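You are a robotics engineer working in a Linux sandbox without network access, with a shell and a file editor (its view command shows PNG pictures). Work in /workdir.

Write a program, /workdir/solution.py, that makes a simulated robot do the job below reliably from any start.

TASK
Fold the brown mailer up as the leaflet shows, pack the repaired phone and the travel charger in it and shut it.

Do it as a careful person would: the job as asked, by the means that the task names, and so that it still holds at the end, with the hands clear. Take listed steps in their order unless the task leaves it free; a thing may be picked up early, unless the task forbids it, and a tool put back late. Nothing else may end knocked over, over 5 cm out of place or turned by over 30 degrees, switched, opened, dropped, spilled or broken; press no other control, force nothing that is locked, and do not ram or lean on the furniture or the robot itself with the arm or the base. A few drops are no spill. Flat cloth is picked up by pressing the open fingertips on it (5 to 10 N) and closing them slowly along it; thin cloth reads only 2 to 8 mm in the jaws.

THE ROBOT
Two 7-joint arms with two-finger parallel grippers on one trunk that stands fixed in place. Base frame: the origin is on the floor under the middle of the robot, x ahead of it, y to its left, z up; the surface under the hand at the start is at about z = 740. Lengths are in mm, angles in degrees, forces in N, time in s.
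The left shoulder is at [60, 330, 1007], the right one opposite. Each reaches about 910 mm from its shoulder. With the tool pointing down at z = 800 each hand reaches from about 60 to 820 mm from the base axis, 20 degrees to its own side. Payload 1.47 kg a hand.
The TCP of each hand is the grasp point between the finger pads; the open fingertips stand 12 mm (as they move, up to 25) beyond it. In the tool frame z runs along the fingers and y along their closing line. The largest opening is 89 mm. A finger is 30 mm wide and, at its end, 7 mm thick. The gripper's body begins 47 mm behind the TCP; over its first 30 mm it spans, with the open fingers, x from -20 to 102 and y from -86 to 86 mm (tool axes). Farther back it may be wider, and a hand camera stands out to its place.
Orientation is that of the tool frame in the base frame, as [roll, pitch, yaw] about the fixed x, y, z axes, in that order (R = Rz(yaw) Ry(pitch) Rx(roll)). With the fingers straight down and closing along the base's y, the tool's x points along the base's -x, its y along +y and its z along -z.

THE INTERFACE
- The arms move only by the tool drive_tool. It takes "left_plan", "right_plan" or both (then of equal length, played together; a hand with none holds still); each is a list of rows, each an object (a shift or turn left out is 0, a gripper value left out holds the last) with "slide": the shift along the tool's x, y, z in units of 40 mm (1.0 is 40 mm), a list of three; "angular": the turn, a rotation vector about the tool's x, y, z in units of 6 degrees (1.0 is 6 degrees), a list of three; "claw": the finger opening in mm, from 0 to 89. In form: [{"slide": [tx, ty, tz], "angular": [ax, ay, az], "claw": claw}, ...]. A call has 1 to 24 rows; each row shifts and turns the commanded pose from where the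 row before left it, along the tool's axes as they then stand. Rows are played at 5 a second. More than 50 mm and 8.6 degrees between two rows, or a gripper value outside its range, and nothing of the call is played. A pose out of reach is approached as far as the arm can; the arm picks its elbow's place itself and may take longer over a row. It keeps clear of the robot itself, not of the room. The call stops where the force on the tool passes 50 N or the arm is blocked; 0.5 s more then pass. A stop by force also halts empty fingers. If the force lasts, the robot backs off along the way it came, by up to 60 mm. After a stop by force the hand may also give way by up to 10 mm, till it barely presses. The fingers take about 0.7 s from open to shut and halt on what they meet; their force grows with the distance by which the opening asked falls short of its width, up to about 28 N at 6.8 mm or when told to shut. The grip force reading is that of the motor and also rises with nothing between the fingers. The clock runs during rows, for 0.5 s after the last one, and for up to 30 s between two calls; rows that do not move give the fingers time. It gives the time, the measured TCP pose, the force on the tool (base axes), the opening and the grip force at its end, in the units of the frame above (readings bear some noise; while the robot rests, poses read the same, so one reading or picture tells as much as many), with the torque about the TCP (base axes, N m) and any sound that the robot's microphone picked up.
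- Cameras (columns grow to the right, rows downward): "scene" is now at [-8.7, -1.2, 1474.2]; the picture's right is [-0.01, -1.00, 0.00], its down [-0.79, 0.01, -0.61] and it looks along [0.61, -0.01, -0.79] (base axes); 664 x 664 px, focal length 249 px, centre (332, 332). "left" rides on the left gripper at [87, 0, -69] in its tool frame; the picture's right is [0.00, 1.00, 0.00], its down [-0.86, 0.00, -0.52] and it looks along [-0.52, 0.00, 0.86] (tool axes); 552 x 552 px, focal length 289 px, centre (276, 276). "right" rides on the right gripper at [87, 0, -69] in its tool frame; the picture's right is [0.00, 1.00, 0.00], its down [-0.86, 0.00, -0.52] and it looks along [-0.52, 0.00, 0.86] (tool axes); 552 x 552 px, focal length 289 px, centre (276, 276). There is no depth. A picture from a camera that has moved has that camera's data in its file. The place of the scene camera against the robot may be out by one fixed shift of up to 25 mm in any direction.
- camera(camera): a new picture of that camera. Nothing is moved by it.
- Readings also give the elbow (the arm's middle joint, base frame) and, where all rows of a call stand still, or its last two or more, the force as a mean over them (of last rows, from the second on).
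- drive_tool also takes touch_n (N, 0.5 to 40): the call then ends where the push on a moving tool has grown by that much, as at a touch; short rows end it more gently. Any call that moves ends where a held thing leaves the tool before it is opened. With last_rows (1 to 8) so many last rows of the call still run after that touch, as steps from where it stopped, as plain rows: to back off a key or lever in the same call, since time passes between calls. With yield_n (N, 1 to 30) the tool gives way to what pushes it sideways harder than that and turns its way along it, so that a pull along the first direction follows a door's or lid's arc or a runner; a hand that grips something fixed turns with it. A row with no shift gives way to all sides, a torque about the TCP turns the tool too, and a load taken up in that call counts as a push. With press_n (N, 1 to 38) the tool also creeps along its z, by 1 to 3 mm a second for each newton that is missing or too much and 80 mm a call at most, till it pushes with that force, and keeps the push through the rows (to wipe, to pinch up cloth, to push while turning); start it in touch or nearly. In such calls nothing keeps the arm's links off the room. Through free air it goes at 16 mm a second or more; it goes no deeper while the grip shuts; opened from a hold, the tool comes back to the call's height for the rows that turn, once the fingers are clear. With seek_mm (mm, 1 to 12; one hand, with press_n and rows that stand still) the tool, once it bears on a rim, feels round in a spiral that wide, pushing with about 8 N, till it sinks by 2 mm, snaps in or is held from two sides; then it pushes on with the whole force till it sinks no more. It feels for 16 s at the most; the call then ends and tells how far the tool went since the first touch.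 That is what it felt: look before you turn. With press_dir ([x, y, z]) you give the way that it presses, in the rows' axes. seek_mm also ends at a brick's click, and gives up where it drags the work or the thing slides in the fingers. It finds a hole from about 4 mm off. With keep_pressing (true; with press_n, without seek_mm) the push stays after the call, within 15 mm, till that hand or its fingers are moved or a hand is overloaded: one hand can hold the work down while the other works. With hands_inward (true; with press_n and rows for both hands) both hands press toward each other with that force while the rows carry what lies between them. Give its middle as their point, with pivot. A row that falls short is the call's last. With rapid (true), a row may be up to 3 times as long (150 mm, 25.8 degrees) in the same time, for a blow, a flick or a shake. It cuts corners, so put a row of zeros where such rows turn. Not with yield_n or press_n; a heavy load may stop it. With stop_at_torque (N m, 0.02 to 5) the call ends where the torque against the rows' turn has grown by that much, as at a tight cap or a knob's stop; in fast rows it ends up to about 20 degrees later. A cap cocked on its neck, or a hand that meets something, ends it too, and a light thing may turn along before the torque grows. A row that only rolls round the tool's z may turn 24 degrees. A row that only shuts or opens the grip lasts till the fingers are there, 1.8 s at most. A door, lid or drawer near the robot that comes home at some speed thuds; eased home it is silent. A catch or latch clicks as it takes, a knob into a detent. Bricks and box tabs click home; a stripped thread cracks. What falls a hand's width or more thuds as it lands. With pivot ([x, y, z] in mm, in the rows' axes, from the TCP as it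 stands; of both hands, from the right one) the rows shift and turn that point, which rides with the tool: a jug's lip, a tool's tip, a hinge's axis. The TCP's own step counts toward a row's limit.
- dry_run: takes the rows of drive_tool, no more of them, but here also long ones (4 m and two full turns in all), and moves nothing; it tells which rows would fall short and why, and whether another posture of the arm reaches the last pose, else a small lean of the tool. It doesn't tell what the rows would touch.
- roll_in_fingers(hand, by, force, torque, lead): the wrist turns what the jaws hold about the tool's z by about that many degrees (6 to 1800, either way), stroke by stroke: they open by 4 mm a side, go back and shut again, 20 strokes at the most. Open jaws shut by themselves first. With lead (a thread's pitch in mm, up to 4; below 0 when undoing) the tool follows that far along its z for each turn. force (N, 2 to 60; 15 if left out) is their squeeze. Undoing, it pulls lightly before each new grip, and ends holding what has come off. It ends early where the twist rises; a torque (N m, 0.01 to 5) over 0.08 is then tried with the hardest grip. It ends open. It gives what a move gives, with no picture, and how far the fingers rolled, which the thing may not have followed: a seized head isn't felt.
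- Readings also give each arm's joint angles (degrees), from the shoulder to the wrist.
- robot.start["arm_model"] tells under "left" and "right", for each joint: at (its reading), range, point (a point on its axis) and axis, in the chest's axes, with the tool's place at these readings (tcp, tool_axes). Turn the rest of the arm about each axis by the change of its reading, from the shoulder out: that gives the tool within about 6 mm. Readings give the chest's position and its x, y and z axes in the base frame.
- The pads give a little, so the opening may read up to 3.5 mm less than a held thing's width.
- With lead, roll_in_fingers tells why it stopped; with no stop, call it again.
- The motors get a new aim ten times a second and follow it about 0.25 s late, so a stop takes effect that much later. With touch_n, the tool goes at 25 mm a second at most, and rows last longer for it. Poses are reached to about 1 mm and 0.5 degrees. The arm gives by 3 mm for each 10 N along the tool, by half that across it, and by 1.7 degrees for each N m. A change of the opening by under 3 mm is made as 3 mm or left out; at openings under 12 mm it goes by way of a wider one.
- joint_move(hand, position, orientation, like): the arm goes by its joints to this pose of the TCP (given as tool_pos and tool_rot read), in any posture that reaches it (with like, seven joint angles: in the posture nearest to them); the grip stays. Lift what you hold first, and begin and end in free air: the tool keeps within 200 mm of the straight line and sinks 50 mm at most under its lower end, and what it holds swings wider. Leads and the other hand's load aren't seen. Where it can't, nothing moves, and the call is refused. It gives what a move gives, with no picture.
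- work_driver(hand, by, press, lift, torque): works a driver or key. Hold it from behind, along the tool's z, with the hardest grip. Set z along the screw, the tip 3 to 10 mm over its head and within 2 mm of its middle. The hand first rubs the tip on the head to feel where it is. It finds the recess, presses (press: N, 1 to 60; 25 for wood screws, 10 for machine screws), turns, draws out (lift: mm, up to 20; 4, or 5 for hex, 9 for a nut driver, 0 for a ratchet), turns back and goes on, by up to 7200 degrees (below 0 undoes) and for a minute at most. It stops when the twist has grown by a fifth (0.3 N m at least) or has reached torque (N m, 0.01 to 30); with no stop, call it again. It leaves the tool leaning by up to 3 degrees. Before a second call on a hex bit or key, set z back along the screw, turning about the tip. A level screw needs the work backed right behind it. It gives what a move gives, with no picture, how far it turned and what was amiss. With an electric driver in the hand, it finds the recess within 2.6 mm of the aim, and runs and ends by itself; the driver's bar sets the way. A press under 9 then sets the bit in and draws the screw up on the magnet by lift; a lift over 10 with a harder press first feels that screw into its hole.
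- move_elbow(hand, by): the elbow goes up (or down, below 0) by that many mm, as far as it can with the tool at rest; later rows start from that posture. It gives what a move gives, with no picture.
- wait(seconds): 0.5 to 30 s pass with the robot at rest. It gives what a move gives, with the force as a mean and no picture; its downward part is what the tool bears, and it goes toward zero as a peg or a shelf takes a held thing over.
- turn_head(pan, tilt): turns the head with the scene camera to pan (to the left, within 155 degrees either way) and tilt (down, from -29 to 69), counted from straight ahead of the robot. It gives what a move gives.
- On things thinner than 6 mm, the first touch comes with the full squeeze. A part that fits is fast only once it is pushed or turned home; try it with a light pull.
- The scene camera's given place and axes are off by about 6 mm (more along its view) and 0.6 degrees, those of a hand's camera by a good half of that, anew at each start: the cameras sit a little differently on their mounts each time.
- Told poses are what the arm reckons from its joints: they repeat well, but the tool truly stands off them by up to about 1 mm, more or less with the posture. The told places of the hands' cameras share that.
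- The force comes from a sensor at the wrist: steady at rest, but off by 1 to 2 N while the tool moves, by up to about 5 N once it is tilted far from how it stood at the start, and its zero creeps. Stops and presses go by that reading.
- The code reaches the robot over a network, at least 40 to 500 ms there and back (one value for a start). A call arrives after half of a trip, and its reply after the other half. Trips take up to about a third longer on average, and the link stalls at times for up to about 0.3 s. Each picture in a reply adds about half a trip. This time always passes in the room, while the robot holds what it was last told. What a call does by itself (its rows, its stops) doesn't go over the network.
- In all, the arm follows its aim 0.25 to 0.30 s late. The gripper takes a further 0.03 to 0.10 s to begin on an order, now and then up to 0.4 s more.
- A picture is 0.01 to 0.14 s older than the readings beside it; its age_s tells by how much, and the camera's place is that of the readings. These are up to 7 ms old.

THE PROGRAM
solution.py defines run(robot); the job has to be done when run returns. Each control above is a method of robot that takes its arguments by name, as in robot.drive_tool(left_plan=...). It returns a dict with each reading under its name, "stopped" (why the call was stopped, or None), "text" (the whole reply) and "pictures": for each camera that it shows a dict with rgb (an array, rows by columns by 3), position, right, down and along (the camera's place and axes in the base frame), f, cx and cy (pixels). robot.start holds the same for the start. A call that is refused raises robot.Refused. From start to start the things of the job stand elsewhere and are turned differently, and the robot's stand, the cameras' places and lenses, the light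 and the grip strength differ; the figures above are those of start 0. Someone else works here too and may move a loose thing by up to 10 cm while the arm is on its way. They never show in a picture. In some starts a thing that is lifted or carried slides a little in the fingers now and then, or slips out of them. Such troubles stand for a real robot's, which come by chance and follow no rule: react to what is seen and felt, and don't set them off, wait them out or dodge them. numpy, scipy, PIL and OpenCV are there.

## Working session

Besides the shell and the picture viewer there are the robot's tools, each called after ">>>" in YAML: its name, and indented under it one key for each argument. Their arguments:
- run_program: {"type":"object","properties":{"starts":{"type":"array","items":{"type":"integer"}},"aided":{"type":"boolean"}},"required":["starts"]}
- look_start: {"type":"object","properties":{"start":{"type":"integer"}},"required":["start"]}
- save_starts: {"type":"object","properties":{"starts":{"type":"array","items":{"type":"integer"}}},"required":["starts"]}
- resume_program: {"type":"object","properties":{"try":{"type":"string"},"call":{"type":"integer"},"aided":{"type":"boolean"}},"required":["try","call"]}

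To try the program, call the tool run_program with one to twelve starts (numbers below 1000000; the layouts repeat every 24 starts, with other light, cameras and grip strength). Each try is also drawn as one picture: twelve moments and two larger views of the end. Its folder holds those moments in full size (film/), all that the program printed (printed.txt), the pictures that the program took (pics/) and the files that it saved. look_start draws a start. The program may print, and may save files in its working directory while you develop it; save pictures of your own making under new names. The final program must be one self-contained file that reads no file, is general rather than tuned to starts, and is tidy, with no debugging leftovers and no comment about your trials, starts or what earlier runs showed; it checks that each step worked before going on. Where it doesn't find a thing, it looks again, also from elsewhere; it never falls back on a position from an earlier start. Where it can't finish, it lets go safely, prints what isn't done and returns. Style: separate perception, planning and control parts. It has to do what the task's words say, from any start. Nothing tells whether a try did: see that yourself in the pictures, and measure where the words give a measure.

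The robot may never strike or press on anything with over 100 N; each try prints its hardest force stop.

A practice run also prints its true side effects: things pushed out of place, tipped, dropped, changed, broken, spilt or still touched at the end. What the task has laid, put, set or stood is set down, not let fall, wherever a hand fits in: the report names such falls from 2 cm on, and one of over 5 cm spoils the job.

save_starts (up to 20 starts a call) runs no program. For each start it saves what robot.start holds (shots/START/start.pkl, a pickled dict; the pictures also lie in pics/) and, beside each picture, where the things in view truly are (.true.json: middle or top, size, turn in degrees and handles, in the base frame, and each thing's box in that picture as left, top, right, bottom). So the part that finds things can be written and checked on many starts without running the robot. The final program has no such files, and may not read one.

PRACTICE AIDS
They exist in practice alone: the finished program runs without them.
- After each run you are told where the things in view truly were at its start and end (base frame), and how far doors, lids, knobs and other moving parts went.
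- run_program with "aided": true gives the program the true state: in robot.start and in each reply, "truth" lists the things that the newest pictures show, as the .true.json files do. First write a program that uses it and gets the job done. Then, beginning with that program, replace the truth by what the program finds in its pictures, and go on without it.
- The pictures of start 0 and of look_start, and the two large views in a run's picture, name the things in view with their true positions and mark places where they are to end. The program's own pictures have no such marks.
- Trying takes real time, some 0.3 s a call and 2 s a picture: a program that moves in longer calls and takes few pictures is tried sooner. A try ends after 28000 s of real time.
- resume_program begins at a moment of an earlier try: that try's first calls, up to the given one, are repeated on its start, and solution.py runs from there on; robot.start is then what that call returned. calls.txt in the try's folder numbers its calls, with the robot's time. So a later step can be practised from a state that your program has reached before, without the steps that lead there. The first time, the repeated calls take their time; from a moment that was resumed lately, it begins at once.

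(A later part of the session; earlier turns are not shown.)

View /workdir/dev/m0.png

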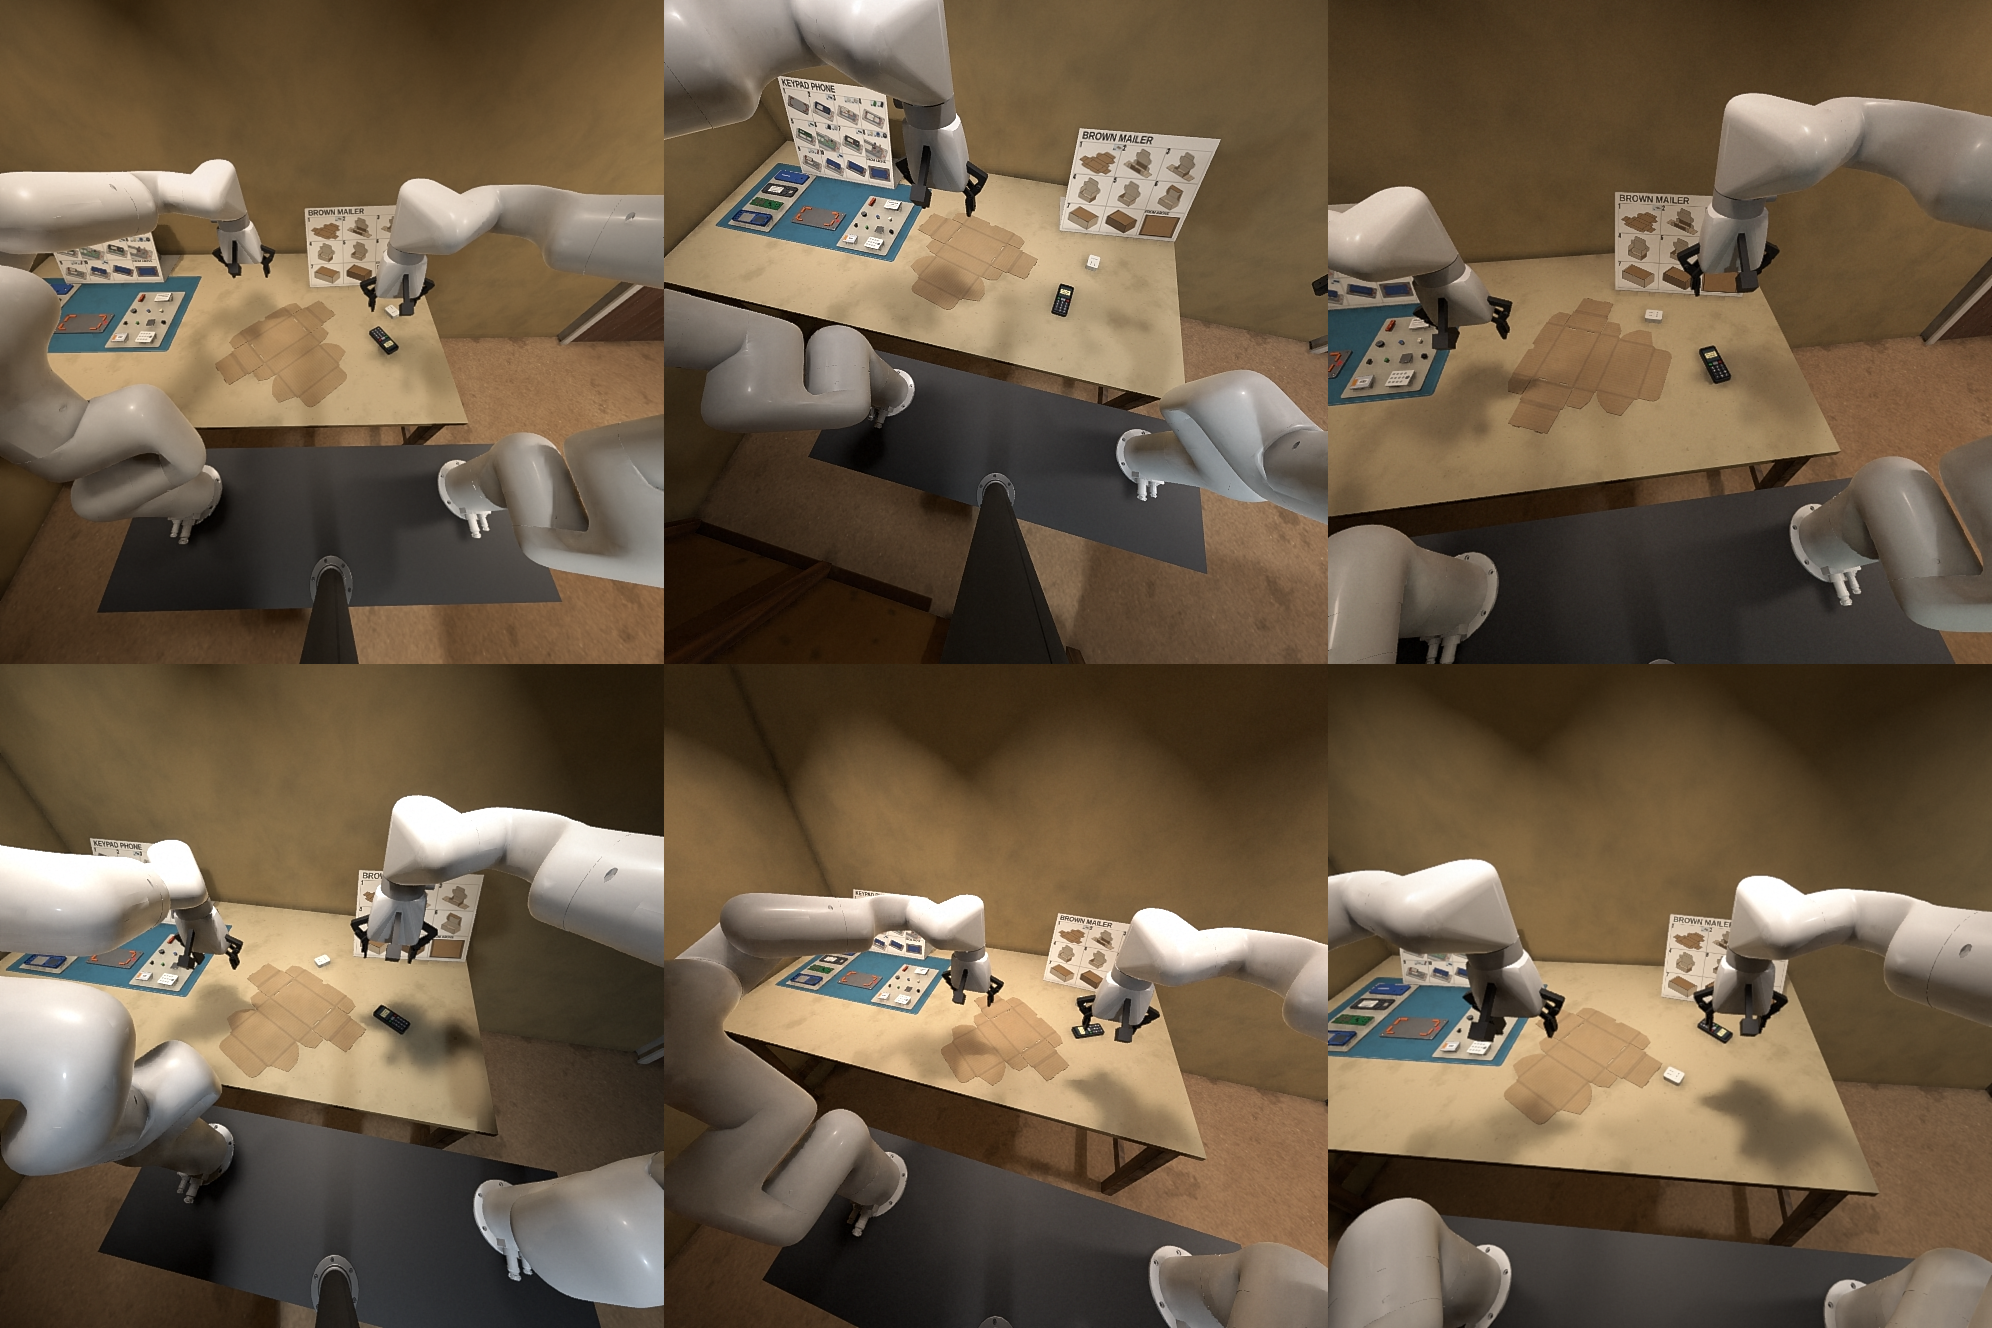

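View /workdir/dev/m1.png

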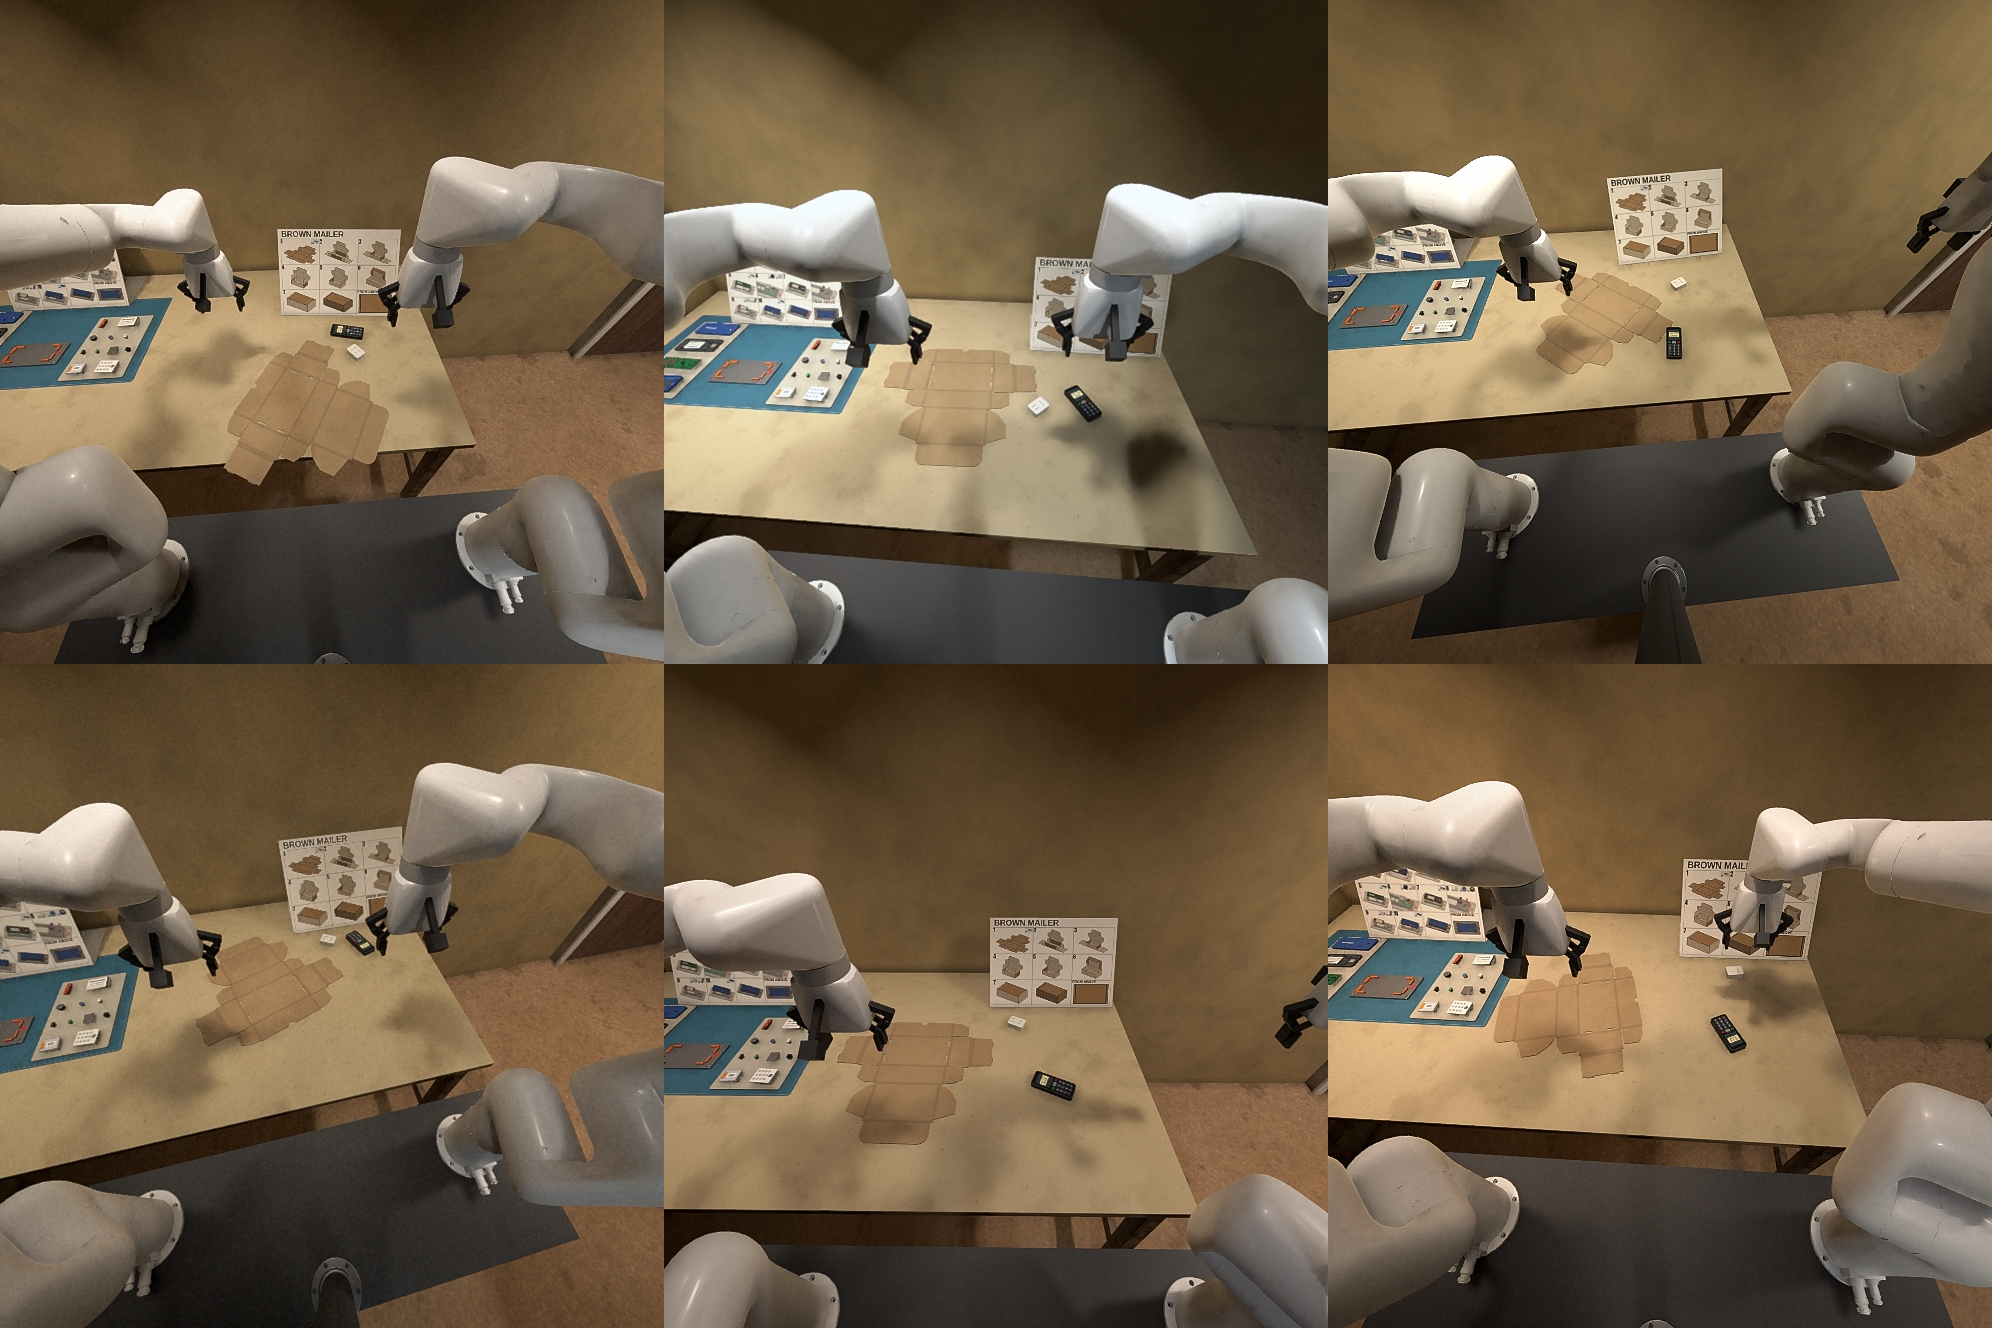

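View /workdir/dev/m2.png

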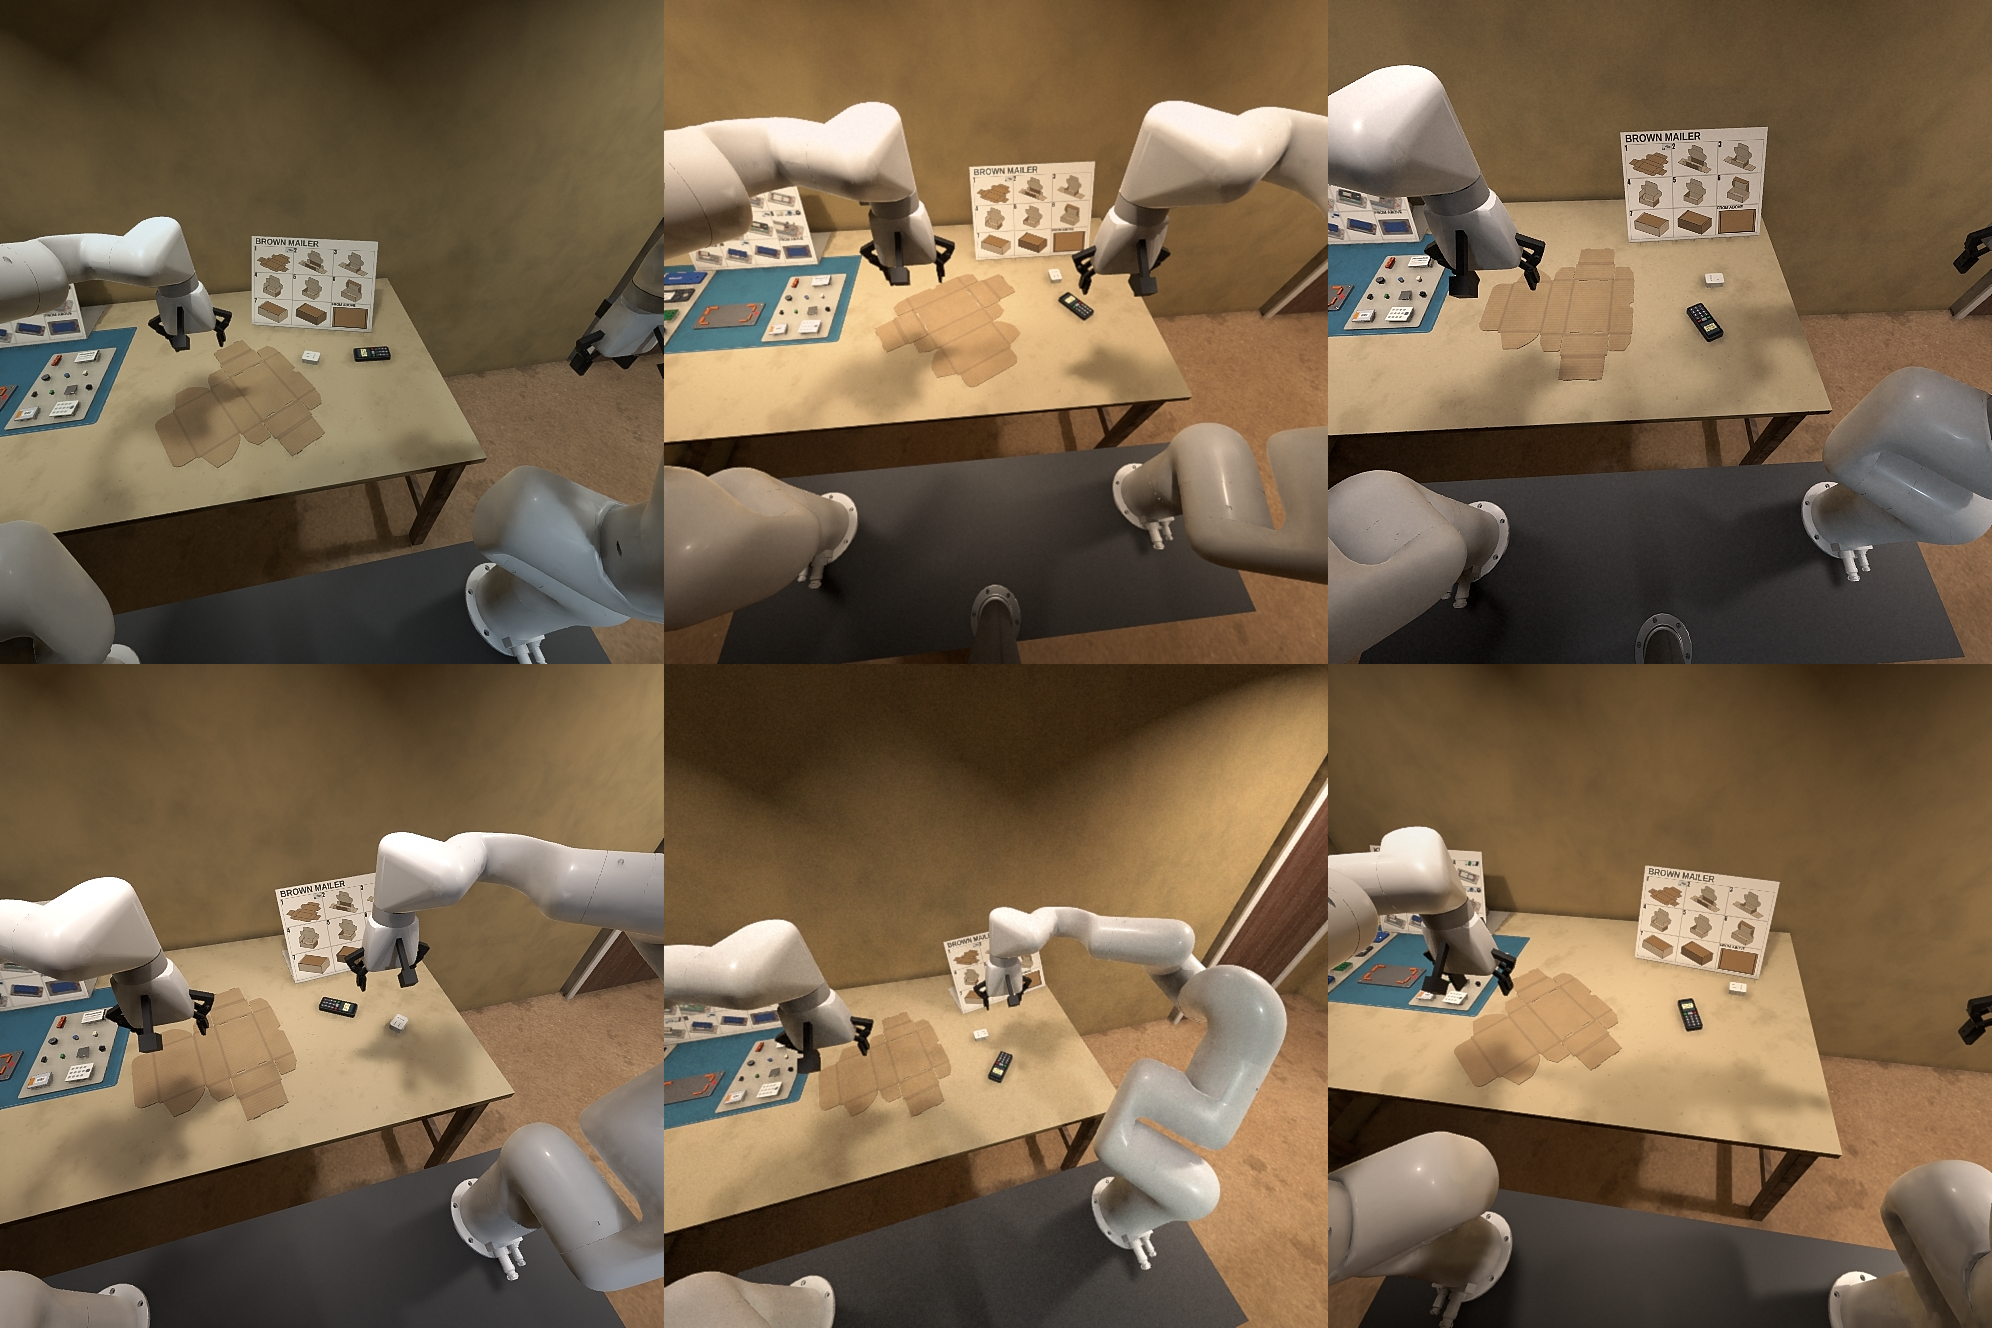

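View /workdir/dev/m3.png

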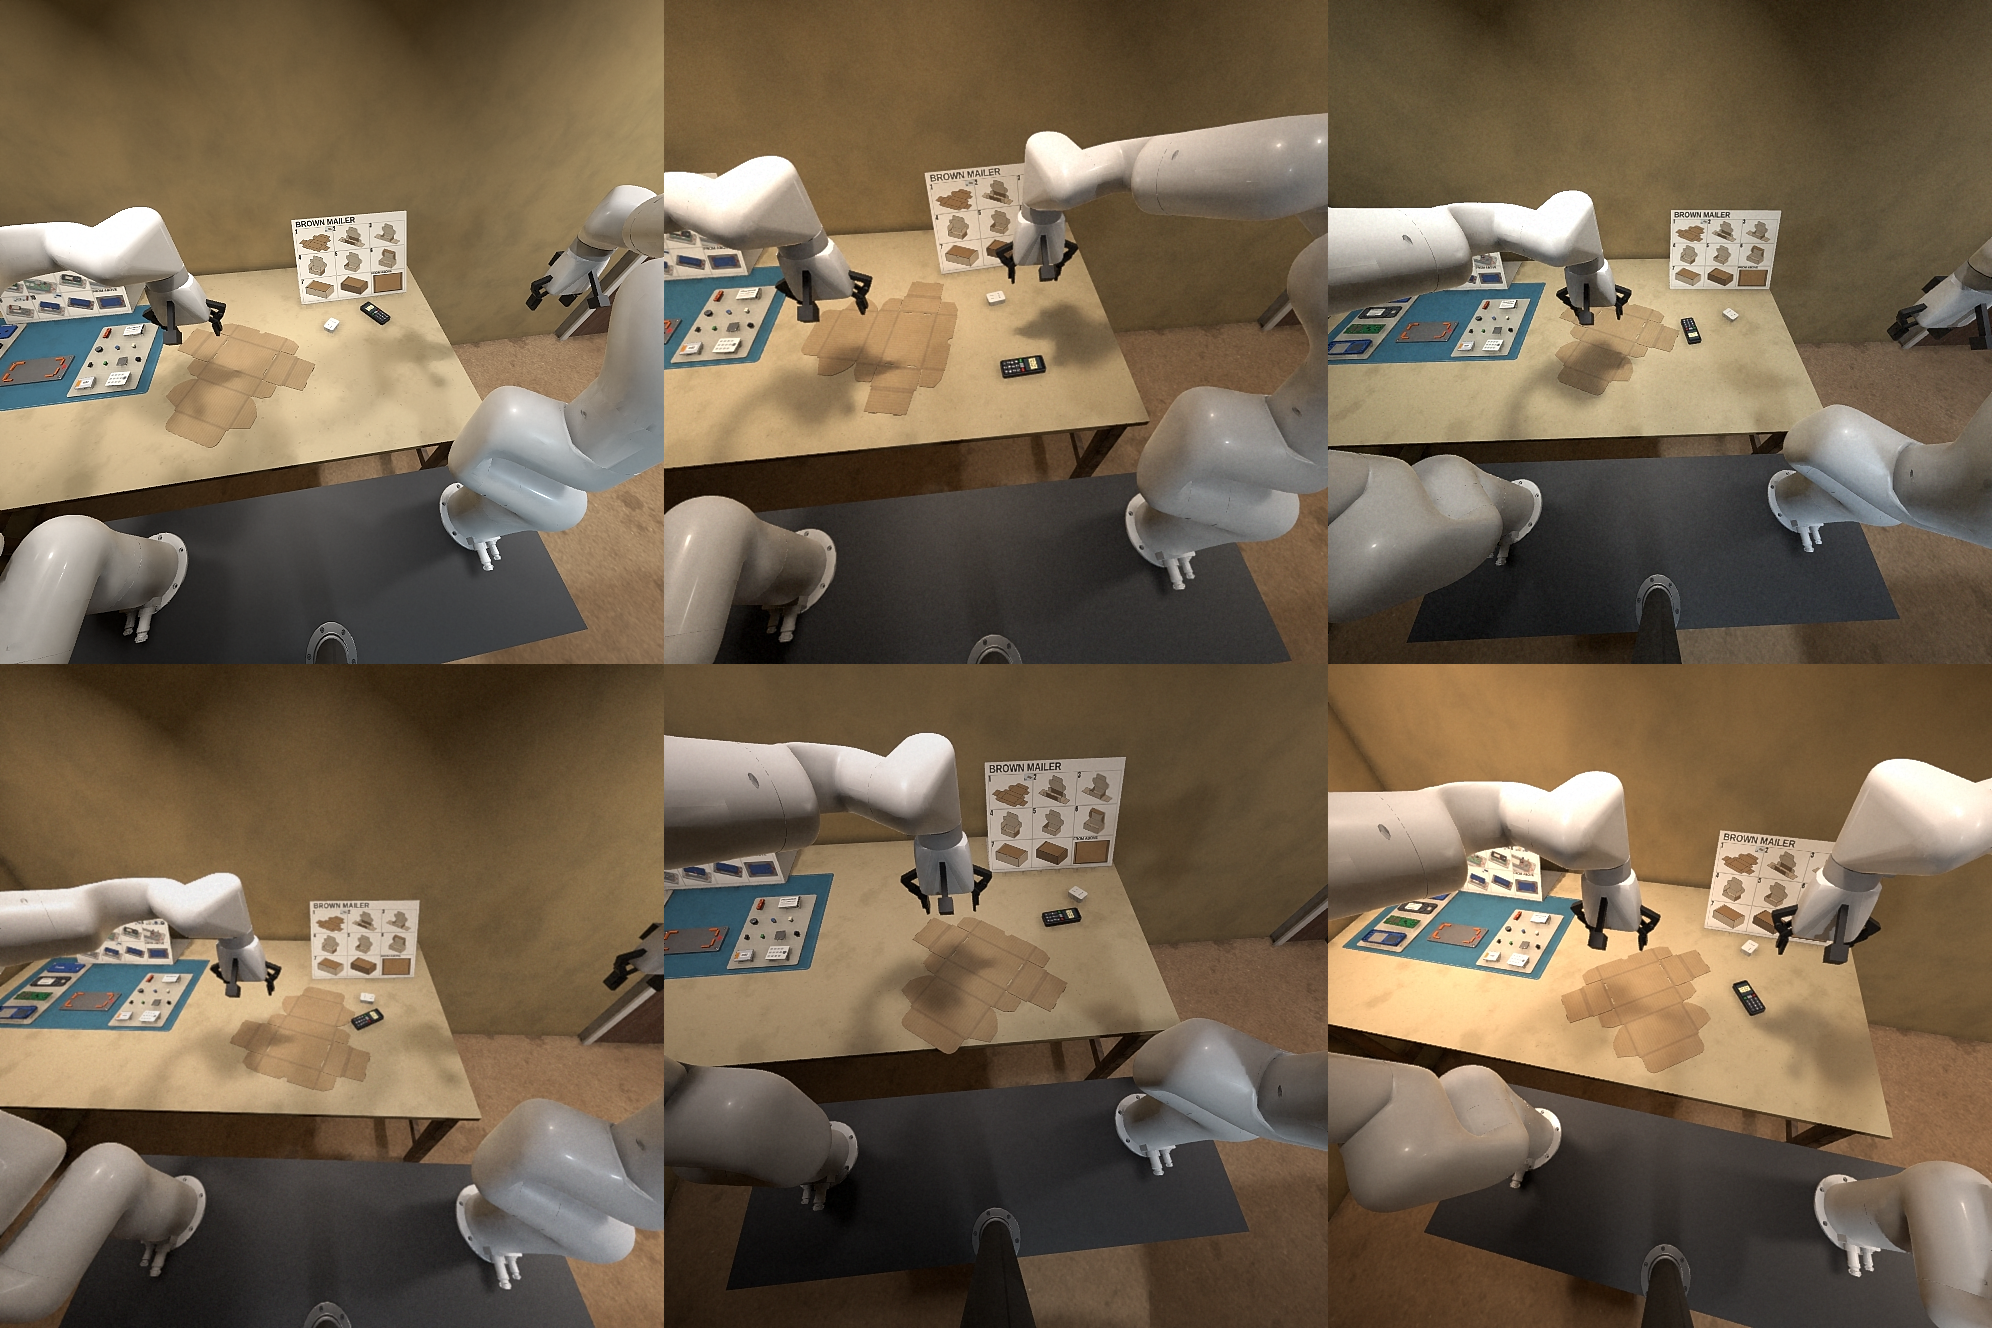

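```bash
cd /workdir; cat > dev/geo.py <<'E'
import json,numpy as np
acc={}
for s in range(24):
    T={}
    for c in ['scene','left','right']:
        for t in json.load(open(f'shots/{s}/pics/000_{c}.true.json'))['things']: T[t['name']]=t
    m=T['brown mailer']; a=np.radians(m['yaw']); R=np.array([[np.cos(a),-np.sin(a),0],[np.sin(a),np.cos(a),0],[0,0,1]])
    c=np.array(m['centre'])
    for n,t in T.items():
        if 'pivot' in t:
            acc.setdefault(n,[]).append(np.r_[R.T@(np.array(t['centre'])-c),R.T@(np.array(t['pivot'])-c),R.T@np.array(t['axis']),R.T@(np.array(t.get('handles',[t['centre']])[0])-c),t['shut_open']])
np.set_printoptions(precision=1,suppress=True,linewidth=200)
for n,v in acc.items():
    v=np.array(v).mean(0); print(f'{n[13:]:18s} c',v[:2],'piv',v[3:6],'ax',v[6:9],'h',v[9:11],v[12:])
E
python3 dev/geo.py
cat > solution.py <<'E'
import numpy as np, time
from scipy.spatial.transform import Rotation as Rot
def pose(r,h): return np.array(r[h+'_tool_pos']), Rot.from_euler('xyz',r[h+'_tool_rot'],degrees=True).as_matrix()
def run(robot):
    r=robot.start
    print([a for a in dir(robot) if not a.startswith('_')])
    def go(h,p,R,claw=None):
        nonlocal r
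        p0,R0=pose(r,h)
        rv=Rot.from_matrix(R0.T@R).as_rotvec()
        n=int(max(1,np.ceil(np.linalg.norm(p-p0)/40),np.ceil(np.degrees(np.linalg.norm(rv))/8)))
        rows=[];Rc=R0
        for i in range(n):
            rows.append({'slide':list(Rc.T@(p-p0)/n/40),'angular':list(np.degrees(rv)/n/6)})
            if claw is not None: rows[-1]['claw']=claw
            Rc=Rc@Rot.from_rotvec(rv/n).as_matrix()
        for i in range(0,n,24):
            t=time.time()
            r=robot.drive_tool(**{h+'_plan':rows[i:i+24]})
            print(time.time()-t, list(r['pictures']), r['text'])
    def jm(h,p,R):
        nonlocal r
        r=robot.joint_move(hand=h,position=list(map(float,p)),orientation=list(Rot.from_matrix(R).as_euler('xyz',degrees=True)))
        print(r['text'])
    D=np.diag([-1.,1,-1])
    # leaflet at 897,-229,873
    Rl=Rot.from_euler('y',-35,degrees=True).as_matrix()@D
    go('right',np.array([560,-229,1000.]),Rl)
    robot.camera(camera='right')
    Rl2=Rot.from_euler('y',-85,degrees=True).as_matrix()@Rot.from_euler('z',180,degrees=True).as_matrix()@D
    Rl2=Rot.from_euler('y',-95,degrees=True).as_matrix()@Rot.from_euler('z',180,degrees=True).as_matrix()@D
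    jm('right',[600,-229,950],Rl2)
    go('right',np.array([690,-229,900.]),Rl2)
    robot.camera(camera='right')
    for y in (-130,-229,-330):
        for z in (910,830):
            go('right',np.array([770 if z>850 else 740,y,z*1.]),Rl2)
            robot.camera(camera='right')
    robot.camera(camera='scene')
    print(robot.dry_run(left_plan=[{'slide':[0,0,-3]}]))
E
```

```text
front wall         c [ -0.1 -86.6] piv [ -0.1 -56.4   0. ] ax [-1.  0.  0.] h [ -0.1 -86.6] [90.  0.]
left front ear     c [-120.   -85.4] piv [-95.  -87.6   0. ] ax [0. 1. 0.] h [-139.4  -81.5] [90.  0.]
right front ear    c [119.6 -85.8] piv [ 94.7 -87.9   0. ] ax [-0. -1.  0.] h [139.3 -81.8] [90.  0.]
left outer wall    c [-128.9    0.1] piv [-98.3   0.1   0. ] ax [-0.  1.  0.] h [-128.9    0.1] [90.  0.]
right outer wall   c [129.1  -0. ] piv [98.4 -0.1  0. ] ax [ 0. -1.  0.] h [129.1  -0. ] [90.  0.]
back wall          c [ 0.2 87.2] piv [ 0.  56.5  0. ] ax [ 1. -0.  0.] h [ 0.2 87.2] [90.  0.]
left wall top      c [-162.8    0.3] piv [-159.2    0.2    0. ] ax [0. 1. 0.] h [-162.8    0.3] [90.  0.]
left lid wing      c [-109.1  173.1] piv [-86.7 171.    0. ] ax [0. 1. 0.] h [-130.9  184.7] [90.  0.]
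right wall top     c [162.9   0.1] piv [159.4   0.1   0. ] ax [ 0. -1.  0.] h [162.9   0.1] [90.  0.]
left back ear      c [-119.8   85.9] piv [-94.8  87.9   0. ] ax [0. 1. 0.] h [-139.2   82. ] [90.  0.]
right back ear     c [120.   85.7] piv [95.  87.8  0. ] ax [ 0. -1.  0.] h [139.5  81.8] [90.  0.]
left inner wall    c [-196.2    0.3] piv [-166.     0.3    0. ] ax [0. 1. 0.] h [-218.3    0.3] [90.  0.]
lid                c [  0.2 172.5] piv [  0.1 117.4   0. ] ax [ 1. -0.  0.] h [  0.2 172.5] [90.  0.]
tuck flap          c [  0.4 254.2] piv [  0.4 227.2   0. ] ax [ 1. -0.  0.] h [  0.4 273.3] [90.  0.]
right lid wing     c [109.6 173.2] piv [ 87.  170.9   0. ] ax [ 0. -1.  0.] h [131.  184.6] [90.  0.]
right inner wall   c [196.1  -0.1] piv [166.2   0.2   0. ] ax [ 0. -1.  0.] h [218.3  -0.2] [90.  0.]
```

>>> run_program:
  starts: [11]
  aided: true

```text
start 11: the program ran to its end; ended at 22 s after 19 calls; force stops 0; side effects: none; picture: runs/003_start11/film.png
truly, at the start (base frame, mm): brown mailer middle [576.0, 214.0, 741.0], turned 14.0 degrees; repaired phone middle [495.0, -155.0, 748.0], turned 116.0 degrees; brown mailer inside top [575.0, 218.0, 743.0], turned 14.0 degrees; travel charger middle [727.0, -194.0, 750.0], turned 8.0 degrees; brown mailer left wall top middle [418.0, 176.0, 741.0], turned to 0.0 degrees (shut 90.0, open 0.0); brown mailer left back ear middle [439.0, 269.0, 741.0], turned to 0.0 degrees (shut 90.0, open 0.0); brown mailer left inner wall middle [386.0, 168.0, 741.0], turned to 0.0 degrees (shut 90.0, open 0.0); brown mailer left outer wall middle [451.0, 184.0, 741.0], turned to -0.0 degrees (shut 90.0, open 0.0); leaflet middle [897.0, -229.0, 873.0], turned -89.0 degrees; brown mailer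 left lid wing middle [429.0, 357.0, 741.0], turned to 0.0 degrees (shut 90.0, open 0.0); brown mailer left front ear middle [480.0, 103.0, 741.0], turned to -0.0 degrees (shut 90.0, open 0.0); brown mailer back wall middle [556.0, 299.0, 741.0], turned to -0.0 degrees (shut 90.0, open 0.0); brown mailer lid middle [535.0, 382.0, 741.0], turned to -0.0 degrees (shut 90.0, open 0.0); brown mailer front wall middle [597.0, 130.0, 741.0], turned to 0.0 degrees (shut 90.0, open 0.0); brown mailer tuck flap middle [516.0, 461.0, 741.0], turned to -0.0 degrees (shut 90.0, open 0.0); brown mailer right front ear middle [713.0, 160.0, 741.0], turned to -0.0 degrees (shut 90.0, open 0.0)
truly, at the end (base frame, mm): brown mailer middle [576.0, 214.0, 741.0], turned 14.0 degrees; repaired phone middle [495.0, -155.0, 748.0], turned 116.0 degrees; brown mailer inside top [575.0, 218.0, 743.0], turned 14.0 degrees; travel charger middle [727.0, -194.0, 750.0], turned 8.0 degrees; leaflet middle [897.0, -229.0, 873.0], turned -89.0 degrees; brown mailer left wall top middle [418.0, 176.0, 741.0], turned to 0.0 degrees (shut 90.0, open 0.0); brown mailer left back ear middle [439.0, 269.0, 741.0], turned to 0.0 degrees (shut 90.0, open 0.0); brown mailer left inner wall middle [386.0, 168.0, 741.0], turned to 0.0 degrees (shut 90.0, open 0.0); brown mailer left outer wall middle [451.0, 184.0, 741.0], turned to -0.0 degrees (shut 90.0, open 0.0); brown mailer left lid wing middle [429.0, 357.0, 741.0], turned to 0.0 degrees (shut 90.0, open 0.0); brown mailer left front ear middle [480.0, 103.0, 741.0], turned to -0.0 degrees (shut 90.0, open 0.0); brown mailer back wall middle [556.0, 299.0, 741.0], turned to -0.0 degrees (shut 90.0, open 0.0); brown mailer lid middle [535.0,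 382.0, 741.0], turned to -0.0 degrees (shut 90.0, open 0.0); brown mailer front wall middle [597.0, 130.0, 741.0], turned to 0.0 degrees (shut 90.0, open 0.0); brown mailer tuck flap middle [516.0, 461.0, 741.0], turned to -0.0 degrees (shut 90.0, open 0.0); brown mailer right back ear middle [672.0, 326.0, 741.0], turned to 0.0 degrees (shut 90.0, open 0.0)
truly, parts that move: brown mailer left wall top turns from 90 (shut) to 0 (open) degrees: 0 at the start, 0 to 0 on the way, 0 at the end; brown mailer left back ear turns from 90 (shut) to 0 (open) degrees: 0 at the start, 0 to 0 on the way, 0 at the end; brown mailer left inner wall turns from 90 (shut) to 0 (open) degrees: 0 at the start, 0 to 0 on the way, 0 at the end; brown mailer left outer wall turns from 90 (shut) to 0 (open) degrees: -0 at the start, -0 to -0 on the way, -0 at the end; brown mailer left lid wing turns from 90 (shut) to 0 (open) degrees: 0 at the start, 0 to 0 on the way, 0 at the end; brown mailer left front ear turns from 90 (shut) to 0 (open) degrees: -0 at the start, -0 to -0 on the way, -0 at the end; brown mailer back wall turns from 90 (shut) to 0 (open) degrees: -0 at the start, -0 to -0 on the way, -0 at the end; brown mailer lid turns from 90 (shut) to 0 (open) degrees: -0 at the start, -0 to -0 on the way, -0 at the end
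0], 'yaw': 8.0, 'tilt': 0, 'foot_top_z': [740.0, 760.0]}, {'name': 'leaflet', 'centre': [897.0, -229.0, 873.0], 'size': [420.0, 193.0, 265.0], 'yaw': -89.0, 'tilt': 0, 'foot_top_z': [740.0, 1005.0]}, {'name': 'brown mailer left wall top', 'centre': [418.0, 176.0, 741.0], 'moves': 'turns', 'axis': [-0.24, 0.97, 0.0], 'pivot': [421.0, 177.0, 741.0], 'now': 0.0, 'shut_open': [90.0, 0.0]}, {'name': 'brown mailer left back ear', 'centre': [439.0, 269.0, 741.0], 'handles': [[421.0, 261.0, 741.0]], 'moves': 'turns', 'axis': [-0.24, 0.97, 0.0], 'pivot': [463.0, 277.0, 741.0], 'now': 0.0, 'shut_open': [90.0, 0.0]}, {'name': 'brown mailer left inner wall', 'centre': [386.0, 168.0, 741.0], 'handles': [[364.0, 163.0, 741.0]], 'moves': 'turns', 'axis': [-0.24, 0.97, 0.0], 'pivot': [415.0, 175.0, 741.0], 'now': 0.0, 'shut_open': [90.0, 0.0]}, {'name': 'brown mailer left outer wall', 'centre': [451.0, 184.0, 741.0], 'moves': 'turns', 'axis': [-0.24, 0.97, 0.0], 'pivot': [481.0, 191.0, 741.0], 'now': -0.0, 'shut_open': [90.0, 0.0]}, {'name': 'brown mailer left lid wing', 'centre': [429.0, 357.0, 741.0], 'handles': [[405.0, 363.0, 741.0]], 'moves': 'turns', 'axis': [-0.24, 0.97, 0.0], 'pivot': [451.0, 360.0, 741.0], 'now': 0.0, 'shut_open': [90.0, 0.0]}, {'name': 'brown mailer left front ear', 'centre': [480.0, 103.0, 741.0], 'handles': [[460.0, 102.0, 741.0]], 'moves': 'turns', 'axis': [-0.24, 0.97, 0.0], 'pivot': [505.0, 107.0, 741.0], 'now': -0.0, 'shut_open': [90.0, 0.0]}, {'name': 'brown mailer back wall', 'centre': [556.0, 299.0, 741.0], 'moves': 'turns', 'axis': [0.97, 0.24, 0.0], 'pivot': [563.0, 269.0, 741.0], 'now': -0.0, 'shut_open': [90.0, 0.0]}, {'name': 'brown mailer lid', 'centre': [535.0, 382.0, 741.0], 'moves': 'turns', 'axis': [0.97, 0.24, 0.0], 'pivot': [548.0, 329.0,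 741.0], 'now': -0.0, 'shut_open': [90.0, 0.0]}, {'name': 'brown mailer front wall', 'centre': [597.0, 130.0, 741.0], 'moves': 'turns', 'axis': [-0.97, -0.24, 0.0], 'pivot': [590.0, 160.0, 741.0], 'now': 0.0, 'shut_open': [90.0, 0.0]}, {'name': 'brown mailer tuck flap', 'centre': [516.0, 461.0, 741.0], 'handles': [[512.0, 480.0, 741.0]], 'moves': 'turns', 'axis': [0.97, 0.24, 0.0], 'pivot': [522.0, 435.0, 741.0], 'now': -0.0, 'shut_open': [90.0, 0.0]}, {'name': 'brown mailer right back ear', 'centre': [672.0, 326.0, 741.0], 'handles': [[692.0, 327.0, 741.0]], 'moves': 'turns', 'axis': [0.24, -0.97, 0.0], 'pivot': [648.0, 322.0, 741.0], 'now': 0.0, 'shut_open': [90.0, 0.0]}], 'pictures': {}}
```

```bash
cd /workdir/runs/003_start11; ls . pics film; cat calls.txt | cut -c1-200; head -c 2500 printed.txt; grep -n -A3 "dry\|short\|reach" printed.txt | cut -c1-400 | head -20
```

```text
.:
calls.txt
film
film.png
pics
printed.txt
solution.py

film:
00_0s.png
01_0s.png
02_6s.png
03_6s.png
04_13s.png
05_13s.png
06_19s.png
07_19s.png
08_22s.png
09_22s.png
10_22s.png
11_22s.png

pics:
000_left.json
000_left.png
000_right.json
000_right.png
000_scene.json
000_scene.png
002_right.json
002_right.png
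006_right.json
006_right.png
008_right.json
008_right.png
011_right.json
011_right.png
013_right.json
013_right.png
015_right.json
015_right.png
018_right.json
018_right.png
020_right.json
020_right.png
021_scene.json
021_scene.png
1 1.8 s drive_tool
2 2.0 s camera
3 6.3 s joint_move
4 7.7 s drive_tool
5 8.0 s camera
6 10.5 s drive_tool
7 10.8 s camera
8 13.2 s drive_tool
9 13.4 s camera
10 15.2 s drive_tool
11 15.5 s camera
12 17.1 s drive_tool
13 17.4 s camera
14 19.3 s drive_tool
15 19.6 s camera
16 21.2 s drive_tool
17 21.5 s camera
18 21.9 s camera
19 22.3 s dry_run
['Refused', 'start']
0.8182449340820312 [] time_s: 1.8
left_tool_pos: [404.2, 224.6, 1059.8]
left_tool_rot: [-180.0, 0.0, 179.9]
left_contact_force: [0.0, -0.1, 0.1]
left_ft_torque: [0.02, 0.0, -0.01]
left_grip_width: 88.7
left_finger_force: 0.1
left_joint angles: [36.8, -24.3, -15.9, 124.3, -6.6, 79.2, -156.7]
left_elbow: [9.0, 386.0, 1295.2]
right_tool_pos: [560.8, -229.3, 1000.8]
right_tool_rot: [179.8, 35.0, 179.9]
right_contact_force: [0.4, 0.1, -0.1]
right_ft_torque: [-0.01, 0.03, -0.01]
right_grip_width: 88.7
right_finger_force: 0.1
right_joint angles: [-28.5, -16.3, 41.0, 139.1, 7.3, 19.3, -171.4]
right_elbow: [37.0, -279.0, 1299.1]
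right joints allow a turn about the tool's z of: [360.0, -20.0]
chest position: [0.1, -0.2, 1007.0]
chest axes: [[1.0, -0.0001, 0.0], [0.0001, 1.0, 0.0001], [0.0, -0.0001, 1.0]]
head pan, tilt: [3.4, 49.3]
time_s: 6.3
left_tool_pos: [404.2, 224.8, 1059.9]
left_tool_rot: [-180.0, 0.0, 179.9]
left_contact_force: [0.1, 0.1, 0.1]
left_ft_torque: [-0.01, 0.0, 0.0]
left_grip_width: 88.7
left_finger_force: 0.2
left_joint angles: [36.8, -24.3, -15.9, 124.3, -6.6, 79.2, -156.6]
left_elbow: [9.0, 386.0, 1295.2]
right_tool_pos: [600.0, -229.1, 949.7]
right_tool_rot: [1.1, -84.7, 178.9]
right_contact_force: [0.5, -0.4, -0.6]
right_ft_torque: [0.0, -0.11, 0.06]
right_grip_width: 88.7
right_finger_force: 0.0
right_joint angles: [-78.9, -57.3, 102.0, 143.4, -150.4, 50.4, -141.1]
right_elbow: [62.0, -72.0, 1155.8]
chest position: [0.1, -0.1, 1007.0]
chest axes: [[1.0, 0.0, 0.0], [0.0, 1.0, 0.0], [0.0, 0.0, 1.0]]
head pan, tilt: [3.4, 49.3]
0.8189702033996582 [] time_s: 7.7
left_tool_pos: [404.2, 224.8, 1059.9]
left_tool_rot: [-180.0, 0.1, 179.9]
left_contact_force: [0.2, 0.1, 0.0]
left_ft_torque: [-0.02, 0.02, -0.01]
left_grip_width: 88.7
left_finger_force: 0.0
left_joint angles: [36.8, -24.3, -15.9, 124.3, -6.6, 79.2, -156.6]
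left_elbow: [9.0, 386.0, 1295.2]
right_tool_pos: [689.6, -228.7, 898.9]
right_tool_rot: [0.1, -85.1, 179.9]
right_contact_force: [0.4, -0.3, -1.0]
right_ft_torque: [-0.02, -0.15, 0.04]
right_grip_width: 88.7
right_finger_force: 0.1
right_joint angles: [-100.1, -65.2, 114.0, 124.2, -148.8, 51.0, -140.3]
right_elbow: [156.0, -67.9, 1110.9]
right joints allow a turn about the tool's z of: [350.0, -90.0]
chest position: [0.1, -0.1, 1007.0]
chest axes: [[1.0, 0.0, 0.0], [0.0, 1.0, 0.0], [0.0, 0.0, 1.0]]
head pan, tilt: [3.4, 49.3]
1.2053065299987793 [] time_s: 10.5
left_tool_pos: [404.2, 224.7, 1059.8]
left_tool_rot: 190:{'stopped': None, 'text': 'every row is in reach', 'every row is in reach': '', 'truth': [{'name': 'brown mailer', 'centre': [576.0, 214.0, 741.0], 'size': [196.0, 113.0, 3.0], 'yaw': 14.0, 'tilt': 0, 'foot_top_z': [740.0, 743.0]}, {'name': 'repaired phone', 'centre': [495.0, -155.0, 748.0], 'size': [49.0, 114.0, 16.0], 'yaw': 116.0, 'tilt': 0, 'foot_top_z': [740.0, 756.0]}, {'name': 'brown ma
```

```bash
cd /workdir; cat > dev/mont.py <<'E'
import sys
from PIL import Image, ImageDraw
out=sys.argv[1]; cols=int(sys.argv[2]); sz=int(sys.argv[3]); fs=sys.argv[4:]
ims=[Image.open(f).convert('RGB') for f in fs]
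h=int(sz*ims[0].height/ims[0].width)
im=Image.new('RGB',(cols*sz,((len(fs)+cols-1)//cols)*h))
for i,(f,a) in enumerate(zip(fs,ims)):
    a=a.resize((sz,h),Image.LANCZOS); ImageDraw.Draw(a).text((3,3),f.split('/')[-1][:-4],fill=(255,255,0))
    im.paste(a,((i%cols)*sz,(i//cols)*h))
im.save(out)
E
python3 dev/mont.py dev/a.png 3 552 runs/003_start11/pics/0{08,13,18,11,15,20}_right.png
```

```text
(no output)
```

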